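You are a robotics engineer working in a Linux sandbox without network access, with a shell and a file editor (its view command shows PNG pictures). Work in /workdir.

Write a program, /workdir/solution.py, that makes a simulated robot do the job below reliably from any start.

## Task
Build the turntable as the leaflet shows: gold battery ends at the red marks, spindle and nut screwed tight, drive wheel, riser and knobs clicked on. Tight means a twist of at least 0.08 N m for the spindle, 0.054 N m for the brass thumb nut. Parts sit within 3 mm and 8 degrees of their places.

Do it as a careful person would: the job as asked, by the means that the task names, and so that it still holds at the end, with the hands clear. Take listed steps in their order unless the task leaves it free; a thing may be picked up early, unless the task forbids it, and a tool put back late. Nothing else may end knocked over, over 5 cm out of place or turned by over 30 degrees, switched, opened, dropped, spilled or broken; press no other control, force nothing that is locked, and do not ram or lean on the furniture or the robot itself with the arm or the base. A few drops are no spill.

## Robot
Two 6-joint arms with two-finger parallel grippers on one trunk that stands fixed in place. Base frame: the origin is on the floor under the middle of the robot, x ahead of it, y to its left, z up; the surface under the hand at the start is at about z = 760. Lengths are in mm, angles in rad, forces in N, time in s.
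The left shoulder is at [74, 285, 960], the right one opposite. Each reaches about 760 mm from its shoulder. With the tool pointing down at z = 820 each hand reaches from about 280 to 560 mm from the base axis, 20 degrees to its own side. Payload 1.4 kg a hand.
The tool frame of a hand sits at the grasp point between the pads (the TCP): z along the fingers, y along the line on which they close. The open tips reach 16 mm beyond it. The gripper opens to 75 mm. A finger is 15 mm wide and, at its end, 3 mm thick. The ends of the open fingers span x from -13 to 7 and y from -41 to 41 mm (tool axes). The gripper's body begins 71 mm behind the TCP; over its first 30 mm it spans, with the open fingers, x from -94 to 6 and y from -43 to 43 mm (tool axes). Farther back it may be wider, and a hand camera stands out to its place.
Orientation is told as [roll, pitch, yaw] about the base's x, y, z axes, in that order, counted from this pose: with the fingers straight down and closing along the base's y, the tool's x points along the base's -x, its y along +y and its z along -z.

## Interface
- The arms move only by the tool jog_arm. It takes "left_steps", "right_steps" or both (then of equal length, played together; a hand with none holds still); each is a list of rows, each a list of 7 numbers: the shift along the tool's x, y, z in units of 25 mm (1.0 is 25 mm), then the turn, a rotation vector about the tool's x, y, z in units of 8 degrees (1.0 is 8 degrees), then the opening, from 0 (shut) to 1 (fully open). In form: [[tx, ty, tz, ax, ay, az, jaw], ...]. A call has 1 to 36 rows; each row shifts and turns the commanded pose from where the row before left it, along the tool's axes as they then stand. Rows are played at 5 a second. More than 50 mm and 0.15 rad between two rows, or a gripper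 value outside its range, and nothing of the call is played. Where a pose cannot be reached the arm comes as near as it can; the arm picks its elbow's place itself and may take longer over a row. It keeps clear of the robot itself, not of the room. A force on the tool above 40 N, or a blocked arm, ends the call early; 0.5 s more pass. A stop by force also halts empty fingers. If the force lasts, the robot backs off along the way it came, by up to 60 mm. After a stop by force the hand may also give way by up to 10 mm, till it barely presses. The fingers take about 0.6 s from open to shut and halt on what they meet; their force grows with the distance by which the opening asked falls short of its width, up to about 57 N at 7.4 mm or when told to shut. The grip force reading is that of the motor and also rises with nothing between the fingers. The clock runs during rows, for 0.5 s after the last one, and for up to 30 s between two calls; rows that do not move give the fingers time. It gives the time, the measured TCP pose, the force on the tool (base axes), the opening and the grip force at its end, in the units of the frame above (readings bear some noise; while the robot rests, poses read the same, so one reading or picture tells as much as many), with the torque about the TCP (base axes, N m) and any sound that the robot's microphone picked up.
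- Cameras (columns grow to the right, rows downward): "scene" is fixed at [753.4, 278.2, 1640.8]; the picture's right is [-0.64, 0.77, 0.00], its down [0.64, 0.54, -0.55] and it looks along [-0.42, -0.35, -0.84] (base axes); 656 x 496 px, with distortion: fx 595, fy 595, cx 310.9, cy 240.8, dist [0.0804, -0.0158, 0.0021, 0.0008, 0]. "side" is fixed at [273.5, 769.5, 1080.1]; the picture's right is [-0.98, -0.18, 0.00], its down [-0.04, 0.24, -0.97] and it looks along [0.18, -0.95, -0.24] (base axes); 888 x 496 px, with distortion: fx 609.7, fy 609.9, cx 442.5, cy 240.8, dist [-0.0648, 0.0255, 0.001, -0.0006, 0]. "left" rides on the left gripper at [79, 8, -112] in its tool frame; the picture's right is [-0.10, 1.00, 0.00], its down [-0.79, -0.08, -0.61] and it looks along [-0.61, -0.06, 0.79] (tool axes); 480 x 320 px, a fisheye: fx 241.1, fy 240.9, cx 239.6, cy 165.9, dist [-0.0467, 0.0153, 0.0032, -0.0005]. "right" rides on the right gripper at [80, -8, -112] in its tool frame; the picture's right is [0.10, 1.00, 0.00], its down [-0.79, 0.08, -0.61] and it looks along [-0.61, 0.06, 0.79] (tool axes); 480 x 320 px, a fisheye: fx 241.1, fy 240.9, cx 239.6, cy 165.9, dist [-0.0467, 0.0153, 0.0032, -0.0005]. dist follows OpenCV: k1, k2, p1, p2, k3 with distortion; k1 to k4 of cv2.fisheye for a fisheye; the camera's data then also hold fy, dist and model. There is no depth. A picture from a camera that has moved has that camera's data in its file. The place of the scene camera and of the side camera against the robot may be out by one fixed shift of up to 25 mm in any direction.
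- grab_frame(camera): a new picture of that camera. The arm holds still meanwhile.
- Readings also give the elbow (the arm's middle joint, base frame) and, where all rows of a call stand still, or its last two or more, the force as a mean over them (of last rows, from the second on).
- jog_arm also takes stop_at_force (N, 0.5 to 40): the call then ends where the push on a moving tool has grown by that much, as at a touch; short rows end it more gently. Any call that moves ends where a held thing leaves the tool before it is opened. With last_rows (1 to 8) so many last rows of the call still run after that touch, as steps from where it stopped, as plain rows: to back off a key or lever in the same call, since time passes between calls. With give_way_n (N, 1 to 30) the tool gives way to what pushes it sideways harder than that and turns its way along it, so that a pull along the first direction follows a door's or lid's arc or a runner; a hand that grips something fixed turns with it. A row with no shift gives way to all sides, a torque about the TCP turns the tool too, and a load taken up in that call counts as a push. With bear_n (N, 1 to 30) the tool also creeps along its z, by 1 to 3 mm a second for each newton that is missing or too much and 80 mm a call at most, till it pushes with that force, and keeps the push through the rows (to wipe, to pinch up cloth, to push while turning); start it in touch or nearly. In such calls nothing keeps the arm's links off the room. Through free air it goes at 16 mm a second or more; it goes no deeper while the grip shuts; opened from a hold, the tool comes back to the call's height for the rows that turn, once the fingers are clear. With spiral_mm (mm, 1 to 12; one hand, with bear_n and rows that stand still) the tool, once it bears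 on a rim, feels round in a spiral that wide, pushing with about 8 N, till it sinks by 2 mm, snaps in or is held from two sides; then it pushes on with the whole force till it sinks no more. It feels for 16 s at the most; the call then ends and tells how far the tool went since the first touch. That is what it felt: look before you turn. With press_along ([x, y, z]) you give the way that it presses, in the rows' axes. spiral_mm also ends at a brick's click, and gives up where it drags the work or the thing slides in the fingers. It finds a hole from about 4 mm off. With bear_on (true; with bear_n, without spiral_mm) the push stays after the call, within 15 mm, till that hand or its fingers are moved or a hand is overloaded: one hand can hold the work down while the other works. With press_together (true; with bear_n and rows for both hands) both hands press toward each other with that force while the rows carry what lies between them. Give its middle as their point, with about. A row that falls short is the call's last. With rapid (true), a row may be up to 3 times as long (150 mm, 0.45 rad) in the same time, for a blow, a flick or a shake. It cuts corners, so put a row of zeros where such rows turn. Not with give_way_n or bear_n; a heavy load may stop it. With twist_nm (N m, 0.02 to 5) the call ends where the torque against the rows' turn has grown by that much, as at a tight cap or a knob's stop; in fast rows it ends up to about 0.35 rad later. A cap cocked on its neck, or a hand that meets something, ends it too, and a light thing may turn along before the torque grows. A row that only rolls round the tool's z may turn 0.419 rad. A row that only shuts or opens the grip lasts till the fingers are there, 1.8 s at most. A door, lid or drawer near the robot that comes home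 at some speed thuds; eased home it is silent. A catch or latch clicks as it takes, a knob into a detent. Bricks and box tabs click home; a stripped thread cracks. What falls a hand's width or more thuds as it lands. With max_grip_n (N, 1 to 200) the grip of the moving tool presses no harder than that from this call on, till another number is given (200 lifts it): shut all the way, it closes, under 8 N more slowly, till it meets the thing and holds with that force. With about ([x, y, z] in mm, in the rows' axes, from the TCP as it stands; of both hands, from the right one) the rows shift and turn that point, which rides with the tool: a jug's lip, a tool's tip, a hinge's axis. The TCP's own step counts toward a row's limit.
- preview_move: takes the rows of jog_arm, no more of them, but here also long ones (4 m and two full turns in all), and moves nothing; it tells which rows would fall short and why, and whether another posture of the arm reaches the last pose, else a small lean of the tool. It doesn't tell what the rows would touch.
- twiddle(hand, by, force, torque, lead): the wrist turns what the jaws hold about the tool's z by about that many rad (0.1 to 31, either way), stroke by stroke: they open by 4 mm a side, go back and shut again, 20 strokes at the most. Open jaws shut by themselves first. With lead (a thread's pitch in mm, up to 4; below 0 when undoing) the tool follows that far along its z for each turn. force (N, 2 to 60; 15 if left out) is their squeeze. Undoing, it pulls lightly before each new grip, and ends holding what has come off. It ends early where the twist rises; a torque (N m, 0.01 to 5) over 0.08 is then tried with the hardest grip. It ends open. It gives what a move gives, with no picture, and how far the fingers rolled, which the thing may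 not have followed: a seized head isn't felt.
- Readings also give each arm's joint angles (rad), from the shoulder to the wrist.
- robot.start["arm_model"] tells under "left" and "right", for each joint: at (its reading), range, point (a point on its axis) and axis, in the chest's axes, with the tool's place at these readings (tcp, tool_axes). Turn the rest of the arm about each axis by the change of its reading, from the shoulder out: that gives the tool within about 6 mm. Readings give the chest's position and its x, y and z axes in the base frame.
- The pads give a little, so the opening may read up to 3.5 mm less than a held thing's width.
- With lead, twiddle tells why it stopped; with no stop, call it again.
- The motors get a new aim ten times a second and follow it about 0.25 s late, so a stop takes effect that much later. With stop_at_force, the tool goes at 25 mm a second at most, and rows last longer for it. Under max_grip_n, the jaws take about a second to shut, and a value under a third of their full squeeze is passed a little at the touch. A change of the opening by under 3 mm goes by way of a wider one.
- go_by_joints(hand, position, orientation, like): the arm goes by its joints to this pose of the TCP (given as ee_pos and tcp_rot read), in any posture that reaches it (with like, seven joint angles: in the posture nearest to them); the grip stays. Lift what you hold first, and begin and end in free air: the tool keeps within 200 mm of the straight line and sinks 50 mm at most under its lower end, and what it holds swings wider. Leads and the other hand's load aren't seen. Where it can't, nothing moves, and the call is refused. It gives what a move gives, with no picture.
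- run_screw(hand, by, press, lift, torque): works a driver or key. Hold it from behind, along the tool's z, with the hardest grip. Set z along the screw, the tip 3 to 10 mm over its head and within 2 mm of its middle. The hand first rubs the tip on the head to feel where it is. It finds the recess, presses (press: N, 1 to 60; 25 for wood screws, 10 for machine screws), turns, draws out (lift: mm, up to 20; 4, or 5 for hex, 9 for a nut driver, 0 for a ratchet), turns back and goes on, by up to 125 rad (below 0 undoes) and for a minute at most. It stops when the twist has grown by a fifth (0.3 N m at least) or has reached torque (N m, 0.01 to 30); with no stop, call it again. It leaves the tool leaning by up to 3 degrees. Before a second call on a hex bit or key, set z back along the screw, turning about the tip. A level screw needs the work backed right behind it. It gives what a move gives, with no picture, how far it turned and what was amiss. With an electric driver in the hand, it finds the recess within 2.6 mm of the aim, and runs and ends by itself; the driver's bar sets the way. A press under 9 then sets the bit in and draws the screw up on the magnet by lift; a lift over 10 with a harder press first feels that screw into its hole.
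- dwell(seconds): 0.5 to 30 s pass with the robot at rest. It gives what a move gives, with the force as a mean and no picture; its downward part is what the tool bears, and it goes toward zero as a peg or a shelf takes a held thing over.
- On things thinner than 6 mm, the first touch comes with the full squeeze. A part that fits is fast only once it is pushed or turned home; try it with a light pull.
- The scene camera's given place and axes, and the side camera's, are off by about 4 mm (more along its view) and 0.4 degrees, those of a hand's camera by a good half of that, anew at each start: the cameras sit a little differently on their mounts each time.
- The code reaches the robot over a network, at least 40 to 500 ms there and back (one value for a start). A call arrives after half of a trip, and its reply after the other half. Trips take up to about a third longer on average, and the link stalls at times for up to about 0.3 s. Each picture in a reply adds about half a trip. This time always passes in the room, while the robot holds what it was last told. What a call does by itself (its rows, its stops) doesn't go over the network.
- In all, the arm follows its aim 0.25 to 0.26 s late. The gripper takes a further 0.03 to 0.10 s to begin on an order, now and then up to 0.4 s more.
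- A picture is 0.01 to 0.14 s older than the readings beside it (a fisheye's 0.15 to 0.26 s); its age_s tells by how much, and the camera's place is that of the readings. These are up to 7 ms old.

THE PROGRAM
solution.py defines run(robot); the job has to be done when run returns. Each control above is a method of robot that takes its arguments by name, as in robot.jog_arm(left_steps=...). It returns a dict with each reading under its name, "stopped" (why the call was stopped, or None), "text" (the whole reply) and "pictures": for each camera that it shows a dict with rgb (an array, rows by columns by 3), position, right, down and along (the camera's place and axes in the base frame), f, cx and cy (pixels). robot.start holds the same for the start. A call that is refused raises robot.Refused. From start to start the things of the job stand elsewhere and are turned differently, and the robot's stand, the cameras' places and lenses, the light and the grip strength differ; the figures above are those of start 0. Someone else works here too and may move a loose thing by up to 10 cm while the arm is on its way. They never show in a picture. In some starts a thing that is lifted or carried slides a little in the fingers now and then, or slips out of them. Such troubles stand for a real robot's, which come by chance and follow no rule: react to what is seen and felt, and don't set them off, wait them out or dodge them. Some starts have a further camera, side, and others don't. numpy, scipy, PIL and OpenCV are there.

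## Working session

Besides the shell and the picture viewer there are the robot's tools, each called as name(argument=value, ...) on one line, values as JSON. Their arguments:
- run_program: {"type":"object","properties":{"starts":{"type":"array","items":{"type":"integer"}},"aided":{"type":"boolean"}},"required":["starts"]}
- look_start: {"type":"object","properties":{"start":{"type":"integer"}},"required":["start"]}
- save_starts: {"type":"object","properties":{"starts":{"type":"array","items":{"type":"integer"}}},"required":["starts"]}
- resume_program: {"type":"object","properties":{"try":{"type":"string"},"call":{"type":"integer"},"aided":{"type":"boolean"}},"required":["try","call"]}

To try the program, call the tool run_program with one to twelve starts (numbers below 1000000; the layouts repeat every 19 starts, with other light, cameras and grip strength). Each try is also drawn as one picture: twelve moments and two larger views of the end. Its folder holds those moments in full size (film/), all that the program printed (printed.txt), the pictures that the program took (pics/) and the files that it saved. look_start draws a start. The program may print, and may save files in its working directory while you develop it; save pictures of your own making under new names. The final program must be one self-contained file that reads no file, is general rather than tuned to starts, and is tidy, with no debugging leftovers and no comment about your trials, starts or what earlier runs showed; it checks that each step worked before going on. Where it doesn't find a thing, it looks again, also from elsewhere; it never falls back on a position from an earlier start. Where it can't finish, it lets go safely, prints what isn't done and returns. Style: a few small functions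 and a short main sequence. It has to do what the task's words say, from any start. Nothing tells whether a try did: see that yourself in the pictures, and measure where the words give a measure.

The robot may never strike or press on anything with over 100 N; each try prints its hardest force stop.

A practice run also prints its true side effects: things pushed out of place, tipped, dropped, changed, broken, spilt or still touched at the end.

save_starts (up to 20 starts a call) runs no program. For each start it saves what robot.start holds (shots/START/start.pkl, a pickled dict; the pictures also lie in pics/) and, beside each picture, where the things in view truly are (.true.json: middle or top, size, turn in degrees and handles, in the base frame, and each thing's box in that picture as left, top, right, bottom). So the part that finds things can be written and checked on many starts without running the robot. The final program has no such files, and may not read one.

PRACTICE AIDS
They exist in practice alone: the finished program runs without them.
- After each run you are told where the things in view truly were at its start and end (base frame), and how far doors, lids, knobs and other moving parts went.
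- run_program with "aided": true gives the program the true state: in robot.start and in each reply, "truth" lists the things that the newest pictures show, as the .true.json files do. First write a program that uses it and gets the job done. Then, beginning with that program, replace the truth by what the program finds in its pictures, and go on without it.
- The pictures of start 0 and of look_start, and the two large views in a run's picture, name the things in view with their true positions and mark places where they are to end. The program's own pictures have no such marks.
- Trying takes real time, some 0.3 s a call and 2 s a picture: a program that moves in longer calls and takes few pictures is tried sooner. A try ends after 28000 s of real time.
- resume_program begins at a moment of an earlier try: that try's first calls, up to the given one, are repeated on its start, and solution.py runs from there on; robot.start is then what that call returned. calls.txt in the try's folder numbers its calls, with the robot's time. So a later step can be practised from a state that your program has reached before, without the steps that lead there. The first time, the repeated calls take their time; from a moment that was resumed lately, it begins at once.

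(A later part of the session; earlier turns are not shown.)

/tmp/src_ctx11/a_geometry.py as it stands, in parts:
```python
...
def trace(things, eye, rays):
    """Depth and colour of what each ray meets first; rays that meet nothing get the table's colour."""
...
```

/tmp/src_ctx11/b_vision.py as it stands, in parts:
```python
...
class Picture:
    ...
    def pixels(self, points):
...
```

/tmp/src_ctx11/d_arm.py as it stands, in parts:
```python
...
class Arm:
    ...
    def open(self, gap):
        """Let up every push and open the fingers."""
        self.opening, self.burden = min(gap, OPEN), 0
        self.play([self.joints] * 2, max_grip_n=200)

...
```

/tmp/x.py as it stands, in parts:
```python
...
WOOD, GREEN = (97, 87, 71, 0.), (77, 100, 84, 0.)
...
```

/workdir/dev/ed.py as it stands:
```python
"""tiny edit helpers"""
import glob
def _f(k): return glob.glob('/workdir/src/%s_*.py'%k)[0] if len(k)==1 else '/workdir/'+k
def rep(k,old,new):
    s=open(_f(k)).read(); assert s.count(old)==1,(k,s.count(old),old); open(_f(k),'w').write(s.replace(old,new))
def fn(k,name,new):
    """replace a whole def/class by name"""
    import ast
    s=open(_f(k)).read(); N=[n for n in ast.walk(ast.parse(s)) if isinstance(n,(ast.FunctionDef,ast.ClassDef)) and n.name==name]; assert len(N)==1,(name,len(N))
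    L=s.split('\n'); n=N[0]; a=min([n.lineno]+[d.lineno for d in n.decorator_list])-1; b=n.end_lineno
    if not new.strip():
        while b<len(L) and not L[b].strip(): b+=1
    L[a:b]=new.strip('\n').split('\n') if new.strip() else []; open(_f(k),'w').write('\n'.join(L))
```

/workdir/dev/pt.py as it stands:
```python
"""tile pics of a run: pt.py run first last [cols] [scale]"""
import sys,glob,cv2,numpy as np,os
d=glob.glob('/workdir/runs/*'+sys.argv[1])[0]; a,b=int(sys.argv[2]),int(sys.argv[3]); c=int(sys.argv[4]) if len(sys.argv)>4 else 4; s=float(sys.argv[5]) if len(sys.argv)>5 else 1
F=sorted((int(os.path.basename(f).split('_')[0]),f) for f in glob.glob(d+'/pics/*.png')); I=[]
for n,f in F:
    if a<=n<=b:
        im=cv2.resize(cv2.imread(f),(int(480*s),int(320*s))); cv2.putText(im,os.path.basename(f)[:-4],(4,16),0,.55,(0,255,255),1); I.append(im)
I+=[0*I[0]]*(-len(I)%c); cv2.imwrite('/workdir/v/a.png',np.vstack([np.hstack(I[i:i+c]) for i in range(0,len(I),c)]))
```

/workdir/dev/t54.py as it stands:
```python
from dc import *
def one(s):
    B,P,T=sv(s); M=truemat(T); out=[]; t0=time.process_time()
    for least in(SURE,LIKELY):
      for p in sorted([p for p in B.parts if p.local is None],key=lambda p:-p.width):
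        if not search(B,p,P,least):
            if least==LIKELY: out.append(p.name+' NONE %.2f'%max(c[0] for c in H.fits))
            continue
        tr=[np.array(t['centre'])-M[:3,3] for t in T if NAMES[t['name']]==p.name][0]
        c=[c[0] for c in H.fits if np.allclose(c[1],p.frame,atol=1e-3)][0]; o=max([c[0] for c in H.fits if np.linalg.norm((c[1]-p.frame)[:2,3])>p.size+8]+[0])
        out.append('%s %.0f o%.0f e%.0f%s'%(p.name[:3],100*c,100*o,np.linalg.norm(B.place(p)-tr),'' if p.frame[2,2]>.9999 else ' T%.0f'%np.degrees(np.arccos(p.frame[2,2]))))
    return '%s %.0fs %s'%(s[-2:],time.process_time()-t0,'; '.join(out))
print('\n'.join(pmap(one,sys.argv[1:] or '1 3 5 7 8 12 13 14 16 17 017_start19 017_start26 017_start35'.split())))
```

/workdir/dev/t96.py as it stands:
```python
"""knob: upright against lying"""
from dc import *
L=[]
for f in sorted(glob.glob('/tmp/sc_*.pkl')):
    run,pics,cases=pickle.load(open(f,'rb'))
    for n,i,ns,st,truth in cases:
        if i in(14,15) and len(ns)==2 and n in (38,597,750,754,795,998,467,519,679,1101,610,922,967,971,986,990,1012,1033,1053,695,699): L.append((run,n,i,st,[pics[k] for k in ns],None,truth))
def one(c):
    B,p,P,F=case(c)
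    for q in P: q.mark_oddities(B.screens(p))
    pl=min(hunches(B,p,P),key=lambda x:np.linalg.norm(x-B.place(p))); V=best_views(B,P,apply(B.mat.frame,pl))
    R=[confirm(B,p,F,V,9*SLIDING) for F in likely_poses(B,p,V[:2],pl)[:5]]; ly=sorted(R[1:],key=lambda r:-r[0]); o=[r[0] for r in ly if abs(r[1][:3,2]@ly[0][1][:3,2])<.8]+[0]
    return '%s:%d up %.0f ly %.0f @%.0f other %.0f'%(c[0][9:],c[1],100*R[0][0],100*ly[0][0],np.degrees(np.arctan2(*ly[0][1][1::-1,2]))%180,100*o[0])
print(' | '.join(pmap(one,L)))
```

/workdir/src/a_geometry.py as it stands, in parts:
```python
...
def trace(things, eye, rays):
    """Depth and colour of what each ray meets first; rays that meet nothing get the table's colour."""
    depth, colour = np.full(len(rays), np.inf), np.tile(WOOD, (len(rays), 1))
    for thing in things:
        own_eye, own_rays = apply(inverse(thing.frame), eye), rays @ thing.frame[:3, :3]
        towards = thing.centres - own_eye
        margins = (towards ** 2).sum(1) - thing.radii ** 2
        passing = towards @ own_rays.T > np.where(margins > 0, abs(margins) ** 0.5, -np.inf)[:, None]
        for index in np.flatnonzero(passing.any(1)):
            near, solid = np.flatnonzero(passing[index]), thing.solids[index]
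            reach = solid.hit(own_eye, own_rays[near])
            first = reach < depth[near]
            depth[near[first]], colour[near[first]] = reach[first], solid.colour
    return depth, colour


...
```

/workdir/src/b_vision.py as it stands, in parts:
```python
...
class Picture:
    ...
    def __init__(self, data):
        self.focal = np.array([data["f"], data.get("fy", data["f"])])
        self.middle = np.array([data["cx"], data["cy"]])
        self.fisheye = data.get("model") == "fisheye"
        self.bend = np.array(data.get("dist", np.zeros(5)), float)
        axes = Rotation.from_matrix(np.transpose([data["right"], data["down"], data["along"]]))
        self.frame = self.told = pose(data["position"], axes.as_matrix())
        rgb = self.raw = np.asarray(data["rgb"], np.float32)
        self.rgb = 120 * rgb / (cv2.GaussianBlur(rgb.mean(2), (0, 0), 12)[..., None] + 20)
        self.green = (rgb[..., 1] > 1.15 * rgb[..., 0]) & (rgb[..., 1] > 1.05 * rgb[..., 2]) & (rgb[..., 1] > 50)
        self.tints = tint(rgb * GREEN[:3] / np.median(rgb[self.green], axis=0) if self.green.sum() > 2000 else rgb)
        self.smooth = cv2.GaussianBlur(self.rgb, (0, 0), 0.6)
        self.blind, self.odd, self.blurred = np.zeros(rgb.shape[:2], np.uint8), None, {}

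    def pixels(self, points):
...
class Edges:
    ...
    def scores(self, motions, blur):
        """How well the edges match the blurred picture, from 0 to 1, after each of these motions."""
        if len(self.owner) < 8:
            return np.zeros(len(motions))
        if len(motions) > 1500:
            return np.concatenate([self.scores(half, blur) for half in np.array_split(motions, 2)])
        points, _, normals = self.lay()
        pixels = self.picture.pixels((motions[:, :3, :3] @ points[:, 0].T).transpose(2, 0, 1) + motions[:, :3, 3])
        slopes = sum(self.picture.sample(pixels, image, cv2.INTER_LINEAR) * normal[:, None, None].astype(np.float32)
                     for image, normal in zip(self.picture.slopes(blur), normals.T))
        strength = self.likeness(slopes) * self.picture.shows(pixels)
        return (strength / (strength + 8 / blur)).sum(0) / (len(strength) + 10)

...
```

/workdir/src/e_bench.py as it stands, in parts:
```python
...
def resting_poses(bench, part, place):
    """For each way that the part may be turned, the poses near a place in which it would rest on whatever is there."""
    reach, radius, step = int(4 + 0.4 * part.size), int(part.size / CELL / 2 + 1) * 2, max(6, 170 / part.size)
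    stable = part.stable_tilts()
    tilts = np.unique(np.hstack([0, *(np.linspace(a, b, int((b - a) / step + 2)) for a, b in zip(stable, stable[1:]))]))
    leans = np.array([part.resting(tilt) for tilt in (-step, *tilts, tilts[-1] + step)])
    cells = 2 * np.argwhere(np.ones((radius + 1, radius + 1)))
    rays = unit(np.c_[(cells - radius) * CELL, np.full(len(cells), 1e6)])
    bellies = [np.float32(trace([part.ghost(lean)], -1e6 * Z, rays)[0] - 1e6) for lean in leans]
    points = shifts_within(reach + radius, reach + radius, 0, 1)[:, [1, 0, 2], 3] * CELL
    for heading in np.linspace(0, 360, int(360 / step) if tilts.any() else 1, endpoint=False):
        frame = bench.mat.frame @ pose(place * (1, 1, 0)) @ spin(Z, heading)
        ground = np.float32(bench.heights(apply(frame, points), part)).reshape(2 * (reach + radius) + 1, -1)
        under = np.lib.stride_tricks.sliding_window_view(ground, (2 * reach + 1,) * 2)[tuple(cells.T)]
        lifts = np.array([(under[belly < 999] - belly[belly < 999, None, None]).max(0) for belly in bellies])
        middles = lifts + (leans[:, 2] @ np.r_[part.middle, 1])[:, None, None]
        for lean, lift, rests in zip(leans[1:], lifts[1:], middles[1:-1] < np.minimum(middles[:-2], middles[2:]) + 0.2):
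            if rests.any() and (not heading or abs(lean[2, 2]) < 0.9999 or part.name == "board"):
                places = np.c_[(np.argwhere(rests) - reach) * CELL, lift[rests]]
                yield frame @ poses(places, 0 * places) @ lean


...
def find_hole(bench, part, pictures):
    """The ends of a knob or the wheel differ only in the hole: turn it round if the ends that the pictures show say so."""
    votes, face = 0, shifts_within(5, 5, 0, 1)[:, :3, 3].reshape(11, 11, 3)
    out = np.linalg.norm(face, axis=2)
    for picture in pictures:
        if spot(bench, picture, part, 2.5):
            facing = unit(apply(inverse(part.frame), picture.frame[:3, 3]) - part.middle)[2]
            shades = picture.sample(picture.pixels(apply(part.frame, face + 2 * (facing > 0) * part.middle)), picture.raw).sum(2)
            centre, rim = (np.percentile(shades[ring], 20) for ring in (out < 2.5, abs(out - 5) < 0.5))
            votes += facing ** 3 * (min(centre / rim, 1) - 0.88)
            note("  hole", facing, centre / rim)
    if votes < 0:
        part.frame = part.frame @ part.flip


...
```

run_program(starts=[415,404,406,401,402,403,405,411,412,413,416,399])

```text
start 415: the simulator could not run this start; take another

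start 404: the program ran to its end; ended at 2411 s after 1125 calls; force stops 0; side effects: none; picture: runs/033_start404/film.png
truly, at the start (base frame, mm): roller middle [632.0, -142.0, 783.0], turned -90.0 degrees; roller middle [632.0, -198.0, 783.0], turned -90.0 degrees; roller middle [632.0, -254.0, 783.0], turned -90.0 degrees; roller middle [632.0, -310.0, 783.0], turned -90.0 degrees; battery middle [478.0, -141.0, 779.0], turned -90.0 degrees; battery middle [478.0, -193.0, 779.0], turned -90.0 degrees; circuit board middle [556.0, -312.0, 784.0], turned -90.0 degrees; motor middle [394.0, -108.0, 772.0], turned -49.0 degrees; ball bearing middle [458.0, 140.0, 780.0], turned -90.0 degrees; turntable platter middle [580.0, 210.0, 782.0], turned -90.0 degrees; spacer washer middle [458.0, 195.0, 779.0], turned -90.0 degrees; drive wheel middle [558.0, -197.0, 774.0], turned -90.0 degrees; spindle middle [535.0, -264.0, 799.0], turned -108.0 degrees; brass thumb nut middle [385.0, 288.0, 766.0], turned -61.0 degrees; display riser middle [514.0, 368.0, 783.0], turned -148.0 degrees; control knob middle [405.0, -162.0, 767.0], turned 70.0 degrees
truly, at the end (base frame, mm): roller middle [605.0, 40.0, 797.0], turned -45.0 degrees; roller middle [523.0, 41.0, 797.0], turned -136.0 degrees; roller middle [604.0, -42.0, 797.0], turned -135.0 degrees; roller middle [523.0, -42.0, 797.0], turned -45.0 degrees; battery middle [564.0, 35.0, 786.0], turned 90.0 degrees; battery middle [564.0, -37.0, 786.0], turned -90.0 degrees; circuit board middle [511.0, -1.0, 793.0], turned -90.0 degrees; motor middle [624.0, -1.0, 791.0], turned 12.0 degrees; ball bearing middle [564.0, -1.0, 805.0], turned -100.0 degrees; turntable platter middle [564.0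, -1.0, 812.0], turned -108.0 degrees; spacer washer middle [564.0, -1.0, 827.0], turned -49.0 degrees; drive wheel middle [624.0, -1.0, 801.0], turned -49.0 degrees; spindle middle [564.0, -1.0, 810.0], turned -77.0 degrees; brass thumb nut middle [564.0, -1.0, 836.0], turned -21.0 degrees; display riser middle [564.0, -1.0, 831.0], turned 109.0 degrees; control knob middle [463.0, -24.0, 797.0], turned 110.0 degrees
The turntable is built.

start 406: the program ran to its end; ended at 1650 s after 738 calls; force stops 0; side effects: none; picture: runs/033_start406/film.png
truly, at the start (base frame, mm): roller middle [482.0, 8.0, 783.0], turned -90.0 degrees; roller middle [482.0, -48.0, 783.0], turned -90.0 degrees; roller middle [482.0, -104.0, 783.0], turned -90.0 degrees; roller middle [482.0, -160.0, 783.0], turned -90.0 degrees; battery middle [328.0, 9.0, 779.0], turned -90.0 degrees; battery middle [328.0, -43.0, 779.0], turned -90.0 degrees; circuit board middle [406.0, -162.0, 784.0], turned -90.0 degrees; motor middle [327.0, -146.0, 781.0], turned 89.0 degrees; ball bearing middle [308.0, 290.0, 780.0], turned -90.0 degrees; turntable platter middle [430.0, 360.0, 782.0], turned -90.0 degrees; spacer washer middle [308.0, 345.0, 779.0], turned -90.0 degrees; drive wheel middle [410.0, -21.0, 774.0], turned -170.0 degrees; spindle middle [434.0, -57.0, 777.0], turned 142.0 degrees; brass thumb nut middle [258.0, 211.0, 766.0], turned -19.0 degrees; display riser middle [224.0, 410.0, 777.0], turned -71.0 degrees; control knob middle [371.0, -90.0, 776.0], turned -1.0 degrees
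truly, at the end (base frame, mm): roller middle [456.0, 191.0, 797.0], turned -45.0 degrees; roller middle [375.0, 191.0, 797.0], turned -135.0 degrees; roller middle [457.0, 109.0, 797.0], turned -135.0 degrees; roller middle [376.0, 110.0, 797.0], turned -45.0 degrees; battery middle [415.0, 186.0, 786.0], turned 90.0 degrees; battery middle [416.0, 114.0, 786.0], turned -89.0 degrees; circuit board middle [363.0, 150.0, 793.0], turned -90.0 degrees; motor middle [476.0, 151.0, 791.0], turned 131.0 degrees; ball bearing middle [416.0, 151.0, 805.0], turned -31.0 degrees; turntable platter middle [416.0, 151.0, 812.0], turned -127.0 degrees; spacer washer middle [416.0, 151.0, 827.0], turned 149.0 degrees; drive wheel middle [476.0, 151.0, 801.0], turned -152.0 degrees; spindle middle [416.0, 151.0, 810.0], turned 131.0 degrees; brass thumb nut middle [416.0, 151.0, 836.0], turned 68.0 degrees; display riser middle [416.0, 151.0, 831.0], turned -31.0 degrees; control knob middle [315.0, 174.0, 797.0], turned 50.0 degrees
The turntable is built.

start 401: the program ran to its end; ended at 1617 s after 655 calls; force stops 0; side effects: none; picture: runs/033_start401/film.png
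truly, at the start (base frame, mm): roller middle [482.0, -42.0, 783.0], turned -90.0 degrees; roller middle [482.0, -98.0, 783.0], turned -90.0 degrees; roller middle [482.0, -154.0, 783.0], turned -90.0 degrees; roller middle [482.0, -210.0, 783.0], turned -90.0 degrees; battery middle [328.0, -41.0, 779.0], turned -90.0 degrees; battery middle [328.0, -93.0, 779.0], turned -90.0 degrees; circuit board middle [406.0, -212.0, 784.0], turned -90.0 degrees; motor middle [233.0, -21.0, 772.0], turned 130.0 degrees; ball bearing middle [308.0, 240.0, 780.0], turned -90.0 degrees; turntable platter middle [430.0, 310.0, 782.0], turned -90.0 degrees; spacer washer middle [308.0, 295.0, 779.0], turned -90.0 degrees; drive wheel middle [408.0, -97.0, 774.0], turned -90.0 degrees; spindle middle [408.0, -152.0, 801.0], turned -90.0 degrees; brass thumb nut middle [232.0, 267.0, 766.0], turned 10.0 degrees; display riser middle [289.0, 416.0, 786.0], turned -132.0 degrees; control knob middle [234.0, -117.0, 767.0], turned -170.0 degrees
truly, at the end (base frame, mm): roller middle [457.0, 141.0, 797.0], turned -45.0 degrees; roller middle [375.0, 141.0, 797.0], turned 45.0 degrees; roller middle [457.0, 59.0, 797.0], turned -135.0 degrees; battery middle [416.0, 136.0, 786.0], turned 90.0 degrees; battery middle [417.0, 65.0, 786.0], turned -90.0 degrees; motor middle [476.0, 101.0, 791.0], turned 0.0 degrees; ball bearing middle [417.0, 100.0, 805.0], turned 161.0 degrees; turntable platter middle [416.0, 100.0, 812.0], turned -130.0 degrees; spacer washer middle [416.0, 100.0, 827.0], turned 150.0 degrees; drive wheel middle [476.0, 101.0, 801.0], turned -70.0 degrees; spindle middle [417.0, 100.0, 810.0], turned -80.0 degrees; brass thumb nut middle [417.0, 100.0, 836.0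], turned -98.0 degrees; display riser middle [416.0, 100.0, 831.0], turned 78.0 degrees; control knob middle [316.0, 76.0, 797.0], turned 60.0 degrees; control knob middle [316.0, 124.0, 797.0], turned -95.0 degrees; mobile phone middle [503.0, -555.0, 1084.0], turned -112.0 degrees
The turntable is built.

start 402: the program ran to its end; ended at 1557 s after 670 calls; force stops 0; side effects: none; picture: runs/033_start402/film.png
truly, at the start (base frame, mm): roller middle [482.0, 8.0, 783.0], turned -90.0 degrees; roller middle [482.0, -48.0, 783.0], turned -90.0 degrees; roller middle [482.0, -104.0, 783.0], turned -90.0 degrees; roller middle [482.0, -160.0, 783.0], turned -90.0 degrees; battery middle [328.0, 9.0, 779.0], turned -90.0 degrees; battery middle [328.0, -43.0, 779.0], turned -90.0 degrees; circuit board middle [406.0, -162.0, 784.0], turned -90.0 degrees; motor middle [413.0, -258.0, 772.0], turned 170.0 degrees; ball bearing middle [308.0, 290.0, 780.0], turned -90.0 degrees; turntable platter middle [432.0, 369.0, 782.0], turned 19.0 degrees; spacer washer middle [308.0, 345.0, 779.0], turned -90.0 degrees; drive wheel middle [435.0, -41.0, 774.0], turned -18.0 degrees; spindle middle [408.0, -102.0, 801.0], turned -90.0 degrees; brass thumb nut middle [222.0, 295.0, 766.0], turned -24.0 degrees; display riser middle [242.0, 408.0, 777.0], turned 64.0 degrees; control knob middle [241.0, -132.0, 767.0], turned 166.0 degrees
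truly, at the end (base frame, mm): roller middle [457.0, 190.0, 797.0], turned -45.0 degrees; roller middle [377.0, 191.0, 797.0], turned -135.0 degrees; roller middle [457.0, 109.0, 797.0], turned -135.0 degrees; roller middle [375.0, 109.0, 797.0], turned -45.0 degrees; battery middle [416.0, 185.0, 786.0], turned 90.0 degrees; battery middle [417.0, 114.0, 786.0], turned -90.0 degrees; circuit board middle [364.0, 149.0, 793.0], turned -90.0 degrees; motor middle [476.0, 150.0, 791.0], turned -90.0 degrees; ball bearing middle [417.0, 150.0, 805.0], turned -30.0 degrees; turntable platter middle [417.0, 149.0, 812.0], turned -11.0 degrees; spacer washer middle [417.0, 150.0, 827.0], turned -32.0 degrees; drive wheel middle [476.0, 150.0, 801.0], turned 1.0 degrees; spindle middle [417.0, 150.0, 810.0], turned -69.0 degrees; brass thumb nut middle [417.0, 150.0, 836.0], turned 47.0 degrees; display riser middle [417.0, 149.0, 831.0], turned 104.0 degrees; control knob middle [316.0, 126.0, 797.0], turned 26.0 degrees
The turntable is built.

start 403: the simulator could not run this start; take another

start 405: the program ran to its end; ended at 2356 s after 1324 calls; force stops 0; side effects: none; picture: runs/033_start405/film.png
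truly, at the start (base frame, mm): roller middle [582.0, -42.0, 783.0], turned -90.0 degrees; roller middle [582.0, -98.0, 783.0], turned -90.0 degrees; roller middle [582.0, -154.0, 783.0], turned -90.0 degrees; roller middle [582.0, -210.0, 783.0], turned -90.0 degrees; battery middle [428.0, -41.0, 779.0], turned -90.0 degrees; battery middle [428.0, -93.0, 779.0], turned -90.0 degrees; circuit board middle [506.0, -212.0, 784.0], turned -90.0 degrees; motor middle [400.0, -223.0, 781.0], turned 107.0 degrees; ball bearing middle [408.0, 240.0, 780.0], turned -90.0 degrees; turntable platter middle [530.0, 310.0, 782.0], turned -90.0 degrees; spacer washer middle [408.0, 295.0, 779.0], turned -90.0 degrees; drive wheel middle [508.0, -97.0, 774.0], turned -90.0 degrees; spindle middle [529.0, -166.0, 799.0], turned 95.0 degrees; brass thumb nut middle [365.0, 337.0, 766.0], turned -136.0 degrees; display riser middle [435.0, 527.0, 777.0], turned -82.0 degrees; control knob middle [326.0, -6.0, 767.0], turned 88.0 degrees
truly, at the end (base frame, mm): roller middle [555.0, 142.0, 797.0], turned -44.0 degrees; roller middle [474.0, 141.0, 797.0], turned 45.0 degrees; roller middle [556.0, 60.0, 797.0], turned -135.0 degrees; roller middle [474.0, 60.0, 797.0], turned -45.0 degrees; battery middle [514.0, 136.0, 786.0], turned 90.0 degrees; battery middle [515.0, 65.0, 786.0], turned -89.0 degrees; circuit board middle [462.0, 100.0, 793.0], turned -90.0 degrees; motor middle [575.0, 101.0, 791.0], turned 139.0 degrees; ball bearing middle [515.0, 101.0, 805.0], turned -104.0 degrees; turntable platter middle [515.0, 101.0, 812.0], turned -113.0 degrees; spacer washer middle [515.0, 101.0, 827.0], turned -40.0 degrees; drive wheel middle [575.0, 101.0, 801.0],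 turned -68.0 degrees; spindle middle [515.0, 101.0, 810.0], turned -118.0 degrees; brass thumb nut middle [515.0, 101.0, 836.0], turned -178.0 degrees; display riser middle [515.0, 101.0, 831.0], turned -131.0 degrees; control knob middle [414.0, 76.0, 797.0], turned 96.0 degrees
The turntable is built.

start 411: the program ran to its end; ended at 1971 s after 888 calls; force stops 0; side effects: none; picture: runs/033_start411/film.png
truly, at the start (base frame, mm): roller middle [432.0, 8.0, 783.0], turned -90.0 degrees; roller middle [432.0, -48.0, 783.0], turned -90.0 degrees; roller middle [432.0, -104.0, 783.0], turned -90.0 degrees; roller middle [432.0, -160.0, 783.0], turned -90.0 degrees; battery middle [278.0, 9.0, 779.0], turned -90.0 degrees; battery middle [278.0, -43.0, 779.0], turned -90.0 degrees; circuit board middle [356.0, -162.0, 784.0], turned -90.0 degrees; motor middle [193.0, 136.0, 772.0], turned -86.0 degrees; ball bearing middle [258.0, 290.0, 780.0], turned -90.0 degrees; turntable platter middle [380.0, 360.0, 782.0], turned -90.0 degrees; spacer washer middle [258.0, 345.0, 779.0], turned -90.0 degrees; drive wheel middle [380.0, -59.0, 774.0], turned -59.0 degrees; spindle middle [327.0, -129.0, 799.0], turned -14.0 degrees; brass thumb nut middle [185.0, 442.0, 766.0], turned 69.0 degrees; display riser middle [327.0, 550.0, 777.0], turned 29.0 degrees; control knob middle [184.0, -80.0, 767.0], turned -48.0 degrees
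truly, at the end (base frame, mm): roller middle [407.0, 192.0, 797.0], turned -45.0 degrees; roller middle [326.0, 192.0, 797.0], turned -135.0 degrees; roller middle [408.0, 109.0, 797.0], turned -135.0 degrees; roller middle [326.0, 109.0, 797.0], turned -45.0 degrees; battery middle [366.0, 187.0, 786.0], turned -90.0 degrees; battery middle [367.0, 114.0, 786.0], turned -90.0 degrees; circuit board middle [316.0, 150.0, 793.0], turned -89.0 degrees; motor middle [427.0, 151.0, 791.0], turned -26.0 degrees; ball bearing middle [367.0, 151.0, 805.0], turned -157.0 degrees; turntable platter middle [367.0, 151.0, 812.0], turned -60.0 degrees; spacer washer middle [367.0, 151.0, 827.0], turned -51.0 degrees; drive wheel middle [427.0, 151.0, 801.0], turned 161.0 degrees; spindle middle [367.0, 151.0, 810.0], turned -13.0 degrees; brass thumb nut middle [367.0, 151.0, 836.0], turned 68.0 degrees; display riser middle [367.0, 151.0, 831.0], turned -61.0 degrees; control knob middle [266.0, 126.0, 797.0], turned 111.0 degrees
The turntable is built.

start 412: the program did not end by itself; ended at 112 s after 40 calls; force stops 0; side effects: none; picture: runs/033_start412/film.png
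truly, at the start (base frame, mm): roller middle [432.0, 8.0, 783.0], turned -90.0 degrees; roller middle [432.0, -48.0, 783.0], turned -90.0 degrees; roller middle [432.0, -104.0, 783.0], turned -90.0 degrees; roller middle [432.0, -160.0, 783.0], turned -90.0 degrees; battery middle [278.0, 9.0, 779.0], turned -90.0 degrees; battery middle [278.0, -43.0, 779.0], turned -90.0 degrees; circuit board middle [356.0, -162.0, 784.0], turned -90.0 degrees; motor middle [218.0, 178.0, 772.0], turned 84.0 degrees; ball bearing middle [258.0, 290.0, 780.0], turned -90.0 degrees; turntable platter middle [392.0, 438.0, 782.0], turned 172.0 degrees; spacer washer middle [258.0, 345.0, 779.0], turned -90.0 degrees; drive wheel middle [358.0, -47.0, 774.0], turned -90.0 degrees; spindle middle [388.0, -89.0, 799.0], turned -146.0 degrees; brass thumb nut middle [210.0, 428.0, 766.0], turned 133.0 degrees; display riser middle [231.0, 560.0, 777.0], turned -62.0 degrees; control knob middle [216.0, -68.0, 767.0], turned 125.0 degrees
truly, at the end (base frame, mm): roller middle [432.0, 8.0, 783.0], turned -90.0 degrees; roller middle [432.0, -48.0, 783.0], turned -90.0 degrees; roller middle [432.0, -104.0, 783.0], turned -90.0 degrees; roller middle [432.0, -160.0, 783.0], turned -90.0 degrees; battery middle [278.0, 9.0, 779.0], turned -90.0 degrees; battery middle [278.0, -43.0, 779.0], turned -90.0 degrees; circuit board middle [356.0, -162.0, 784.0], turned -90.0 degrees; motor middle [218.0, 178.0, 772.0], turned 84.0 degrees; ball bearing middle [258.0, 290.0, 780.0], turned -90.0 degrees; turntable platter middle [392.0, 438.0, 782.0], turned 172.0 degrees; spacer washer middle [258.0, 345.0, 779.0], turned -90.0 degrees; drive wheel middle [358.0, -47.0, 774.0], turned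 -90.0 degrees; spindle middle [388.0, -89.0, 799.0], turned -146.0 degrees; brass thumb nut middle [210.0, 428.0, 766.0], turned 133.0 degrees; display riser middle [231.0, 560.0, 777.0], turned -62.0 degrees; control knob middle [216.0, -68.0, 767.0], turned 125.0 degrees

start 413: the program ran to its end; ended at 1639 s after 795 calls; force stops 0; side effects: none; picture: runs/033_start413/film.png
truly, at the start (base frame, mm): roller middle [582.0, 8.0, 783.0], turned -90.0 degrees; roller middle [582.0, -48.0, 783.0], turned -90.0 degrees; roller middle [582.0, -104.0, 783.0], turned -90.0 degrees; roller middle [582.0, -160.0, 783.0], turned -90.0 degrees; battery middle [428.0, 9.0, 779.0], turned -90.0 degrees; battery middle [428.0, -43.0, 779.0], turned -90.0 degrees; circuit board middle [506.0, -162.0, 784.0], turned -90.0 degrees; motor middle [331.0, -239.0, 772.0], turned 78.0 degrees; ball bearing middle [408.0, 290.0, 780.0], turned -90.0 degrees; turntable platter middle [530.0, 360.0, 782.0], turned -90.0 degrees; spacer washer middle [408.0, 345.0, 779.0], turned -90.0 degrees; drive wheel middle [493.0, -21.0, 774.0], turned -83.0 degrees; spindle middle [476.0, -102.0, 799.0], turned -94.0 degrees; brass thumb nut middle [343.0, 235.0, 766.0], turned -176.0 degrees; display riser middle [346.0, 486.0, 777.0], turned -40.0 degrees; control knob middle [354.0, -89.0, 767.0], turned 72.0 degrees
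truly, at the end (base frame, mm): roller middle [557.0, 190.0, 797.0], turned -45.0 degrees; roller middle [476.0, 190.0, 797.0], turned 45.0 degrees; roller middle [557.0, 109.0, 797.0], turned -135.0 degrees; roller middle [475.0, 109.0, 797.0], turned -45.0 degrees; battery middle [516.0, 186.0, 786.0], turned 90.0 degrees; battery middle [517.0, 114.0, 786.0], turned -90.0 degrees; circuit board middle [463.0, 149.0, 793.0], turned -90.0 degrees; ball bearing middle [516.0, 149.0, 805.0], turned -131.0 degrees; turntable platter middle [516.0, 150.0, 812.0], turned -120.0 degrees; spacer washer middle [516.0, 150.0, 827.0], turned -45.0 degrees; drive wheel middle [576.0, 150.0, 801.0], turned -63.0 degrees; spindle middle [516.0, 150.0, 810.0], turned -62.0 degrees; brass thumb nut middle [516.0, 150.0, 836.0], turned 174.0 degrees; display riser middle [516.0, 150.0, 831.0], turned -20.0 degrees; control knob middle [415.0, 126.0, 797.0], turned 112.0 degrees; control knob middle [415.0, 174.0, 797.0], turned 19.0 degrees
The turntable is built.

start 416: the simulator could not run this start; take another

start 399: the simulator could not run this start; take another
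```

View /workdir/runs/033_start411/film.png

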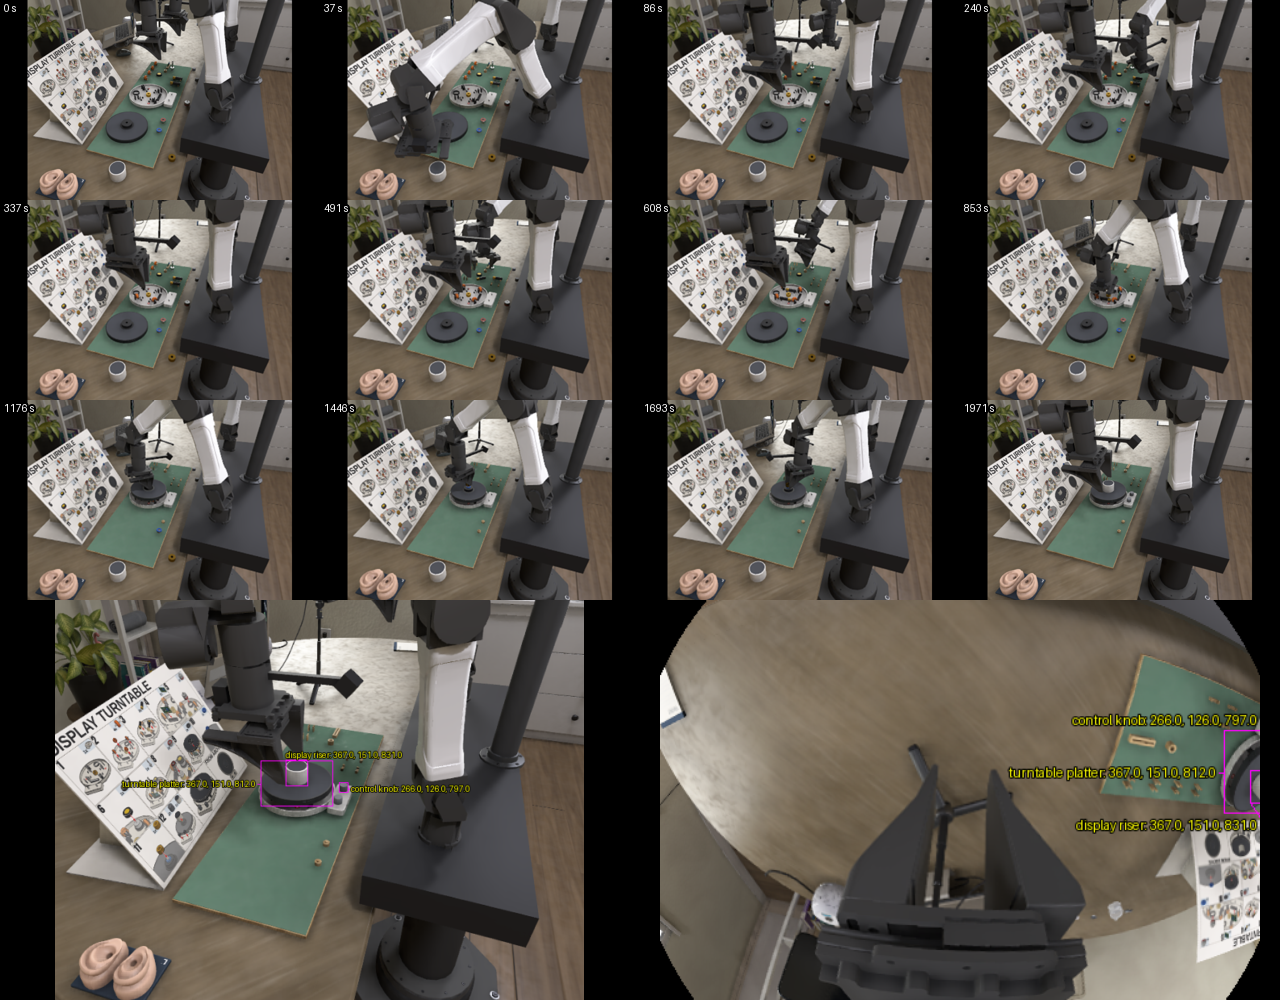

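```bash
cd /workdir; python - <<'E'
import cv2,glob,numpy as np
I=[]
for n in (220,266,291,304,320,346):
    f=glob.glob('runs/033_start411/pics/%03d_*.png'%n)[0]; im=cv2.imread(f); cv2.putText(im,str(n),(4,16),0,.55,(0,255,255),1); I.append(im)
cv2.imwrite('v/a.png',np.vstack([np.hstack(I[:3]),np.hstack(I[3:])]))
E
```

```text
(no output)
```

View /workdir/v/a.png

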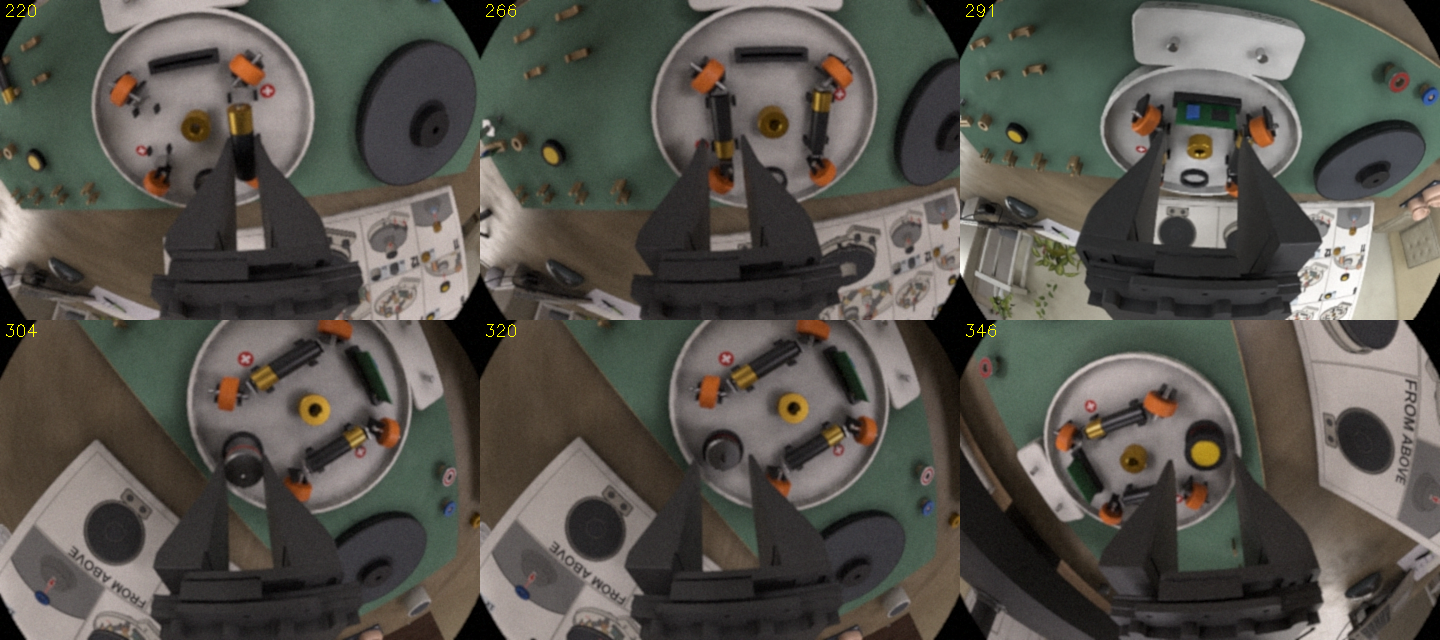

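```bash
cd /workdir/dev; grep -n "\.rgb\|\.raw\|\.blurred\|\.smooth\|\.green" ../src/*.py | cut -c1-150; python t54.py 7 12 16 5 > /tmp/before.txt; python - <<'E'
from ed import *
rep('b','''        rgb = self.raw = np.asarray(data["rgb"], np.float32)
        self.rgb = 120 * rgb / (cv2.GaussianBlur(rgb.mean(2), (0, 0), 12)[..., None] + 20)
''','''        self.rgb, rgb = np.asarray(data["rgb"], np.uint8), np.float32(data["rgb"])
''')
rep('b','''        self.smooth = cv2.GaussianBlur(self.rgb, (0, 0), 0.6)
        self.blind, self.odd, self.blurred = np.zeros(rgb.shape[:2], np.uint8), None, {}
''','''        self.smooth, self.blind, self.odd = self.evened(0.6), np.zeros(rgb.shape[:2], np.uint8), None

    def evened(self, blur):
        """The picture with its light evened out, blurred by so many pixels."""
        rgb = np.float32(self.rgb)
        return cv2.GaussianBlur(120 * rgb / (cv2.GaussianBlur(rgb.mean(2), (0, 0), 12)[..., None] + 20), (0, 0), blur)
''')
fn('b','slopes','''    @functools.lru_cache(3)
    def slopes(self, blur):
        image = self.evened(blur)
        return cv2.Sobel(image, -1, 1, 0) / 8, cv2.Sobel(image, -1, 0, 1) / 8
''')
rep('b','len(motions) > 1500','len(motions) > 500')
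rep('e','picture.raw','picture.rgb')
rep('e','cells = 2 * np.argwhere(np.ones((radius + 1, radius + 1)))','cells = 2 * np.argwhere(np.ones((radius + 1, radius + 1)))[::1 + radius // 25]')
E
python t54.py 7 12 16 5 > /tmp/after.txt; cat /tmp/before.txt /tmp/after.txt; python t99.py 7
```

```text
../src/b_vision.py:26:        rgb = self.raw = np.asarray(data["rgb"], np.float32)
../src/b_vision.py:27:        self.rgb = 120 * rgb / (cv2.GaussianBlur(rgb.mean(2), (0, 0), 12)[..., None] + 20)
../src/b_vision.py:28:        self.green = (rgb[..., 1] > 1.15 * rgb[..., 0]) & (rgb[..., 1] > 1.05 * rgb[..., 2]) & (rgb[..., 1] > 50)
../src/b_vision.py:29:        self.tints = tint(rgb * GREEN[:3] / np.median(rgb[self.green], axis=0) if self.green.sum() > 2000 else rgb)
../src/b_vision.py:30:        self.smooth = cv2.GaussianBlur(self.rgb, (0, 0), 0.6)
../src/b_vision.py:31:        self.blind, self.odd, self.blurred = np.zeros(rgb.shape[:2], np.uint8), None, {}
../src/b_vision.py:57:        return cv2.remap(self.smooth if image is None else image, pixels.astype(np.float32), None,
../src/b_vision.py:65:        if blur not in self.blurred:
../src/b_vision.py:66:            image = cv2.GaussianBlur(self.rgb, (0, 0), blur)
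../src/b_vision.py:67:            self.blurred[blur] = cv2.Sobel(image, -1, 1, 0) / 8, cv2.Sobel(image, -1, 0, 1) / 8
../src/b_vision.py:68:        return self.blurred[blur]
../src/e_bench.py:17:        votes = votes + (picture.sample(pixels, np.float32(picture.green)) - 0.2) * picture.shows(pixels)
../src/e_bench.py:291:            shades = picture.sample(picture.pixels(apply(part.frame, face + 2 * (facing > 0) * part.middle)), picture.raw).sum(2
7 53s ris 164 o78 e1; pla 165 o0 e0; whe 155 o0 e0; mot 147 o37 e1; nut 153 o0 e1; spi 104 o60 e1 T99; kno 160 o7 e0; kno 167 o1 e153
12 69s ris 173 o79 e1; pla 156 o0 e0; whe 153 o0 e0; mot 138 o89 e1; nut 168 o0 e0; spi 105 o53 e1; kno 162 o0 e111; kno 130 o111 e1
16 51s ris 155 o0 e1 T11; pla 168 o0 e0; whe 147 o0 e0; mot 143 o88 e2; nut 172 o0 e0; spi 116 o63 e1; kno 141 o0 e138 T82; kno 168 o0 e1
5 47s ris 156 o0 e1 T11; pla 159 o0 e0; whe 150 o0 e0; mot 149 o93 e1; nut 165 o0 e1; spi 123 o70 e1; kno 159 o0 e182; kno 160 o0 e1
7 51s ris 164 o78 e1; pla 165 o0 e0; whe 155 o0 e0; mot 147 o37 e1; nut 153 o0 e1; spi 104 o60 e1 T99; kno 160 o7 e0; kno 167 o1 e153
12 64s ris 173 o79 e1; pla 156 o0 e0; whe 153 o0 e0; mot 138 o89 e1; nut 168 o0 e0; spi 105 o53 e1; kno 162 o0 e111; kno 130 o111 e1
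16 57s ris 155 o0 e1 T11; pla 168 o0 e0; whe 147 o0 e0; mot 143 o88 e2; nut 172 o0 e0; spi 116 o63 e1; kno 141 o0 e138 T82; kno 168 o0 e1
5 46s ris 156 o0 e1 T11; pla 159 o0 e0; whe 150 o0 e0; mot 149 o93 e1; nut 165 o0 e1; spi 123 o70 e1; kno 159 o0 e182; kno 160 o0 e1
imports 86
survey 162 11
riser now/peak [17, 70] rss 241 max 263 15s
platter now/peak [17, 100] rss 243 max 303 3s
wheel now/peak [17, 72] rss 251 max 303 5s
motor now/peak [17, 71] rss 247 max 303 9s
nut now/peak [17, 71] rss 227 max 303 6s
spindle now/peak [17, 71] rss 249 max 303 34s
knob now/peak [17, 71] rss 267 max 303 4s
plan now/peak [18, 19] rss 267 max 303 0s
plan now/peak [20, 23] rss 267 max 303 17s
```

```bash
cd /workdir/dev; python - <<'E'
from ed import *
rep('a','''    depth, colour = np.full(len(rays), np.inf), np.tile(WOOD, (len(rays), 1))
''','''    if len(rays) > 20000:
        return [np.concatenate(halves) for halves in zip(*(trace(things, eye, half) for half in np.array_split(rays, 2)))]
    depth, colour = np.full(len(rays), np.inf), np.tile(WOOD, (len(rays), 1))
''')
E
python t99.py 7; python t54.py 7 12; python t96.py 2>&1 | tail -5 | cut -c1-200; cd ..; for s in 404 405; do echo $s; python - $s <<'E'
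import sys,re,glob,os
d='runs/033_start'+sys.argv[1]; L=[l.split() for l in open(d+'/calls.txt') if l[0].isdigit()]
t=[float(l[1]) for l in L]; print('long gaps',[(L[i][0],round(t[i]-t[i-1])) for i in range(1,len(L)) if t[i]-t[i-1]>11])
print(' '.join(os.path.basename(f).split('_')[0].lstrip('0')+os.path.basename(f).split('_')[1][0] for f in sorted(glob.glob(d+'/pics/*.png'),key=lambda f:int(os.path.basename(f).split('_')[0]))[20::6]))
E
done
```

```text
imports 86
survey 162 11
riser now/peak [17, 47] rss 210 max 220 16s
platter now/peak [17, 100] rss 233 max 294 3s
wheel now/peak [17, 49] rss 234 max 294 6s
motor now/peak [17, 48] rss 234 max 294 9s
nut now/peak [17, 49] rss 235 max 294 7s
spindle now/peak [17, 54] rss 235 max 294 36s
knob now/peak [17, 49] rss 242 max 294 5s
plan now/peak [18, 19] rss 243 max 294 0s
plan now/peak [20, 23] rss 243 max 294 19s
7 48s ris 164 o78 e1; pla 165 o0 e0; whe 155 o0 e0; mot 147 o37 e1; nut 153 o0 e1; spi 104 o60 e1 T99; kno 160 o7 e0; kno 167 o1 e153
12 63s ris 173 o79 e1; pla 156 o0 e0; whe 153 o0 e0; mot 138 o89 e1; nut 168 o0 e0; spi 105 o53 e1; kno 162 o0 e111; kno 130 o111 e1
51:38 up 136 ly 88 @152 other 79 | 70:597 up 144 ly 92 @43 other 88 | 92:750 up 108 ly 138 @39 other 116 | 92:754 up 98 ly 124 @40 other 72 | 1027:795 up 82 ly 91 @90 other 88 | 1027:998 up 76 ly 108 
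404
long gaps [('41', 21), ('43', 31), ('46', 15), ('56', 32), ('60', 29), ('202', 11), ('417', 11), ('422', 16), ('427', 17), ('437', 13), ('442', 15), ('479', 18), ('485', 20), ('494', 12), ('499', 25), ('519', 14), ('525', 16), ('534', 13), ('539', 19)]
47r 77r 93r 132r 176r 214r 244l 275r 329r 388r 428r 458r 476r 499r 531l 547r 572l 586l 617r 662r 703r 739r 774l 813l 850l 885l 947l 992l 1033l 1072l 1116r 1149l
405
long gaps [('40', 16), ('43', 11), ('47', 11), ('271', 16), ('632', 23)]
42r 83l 135r 171r 226r 287r 321r 357l 396r 423l 449l 500r 581r 661r 684r 721r 767l 808l 855l 876l 908l 943l 994l 1031l 1067l 1081r 1113r 1193r 1271r 1294l 1326l 1360l
```

```bash
cd /workdir; python dev/pt.py 033_start404 410 625 8 0.42; ls runs/033_start404/pics/*.png | wc -l
```

```text
212
```

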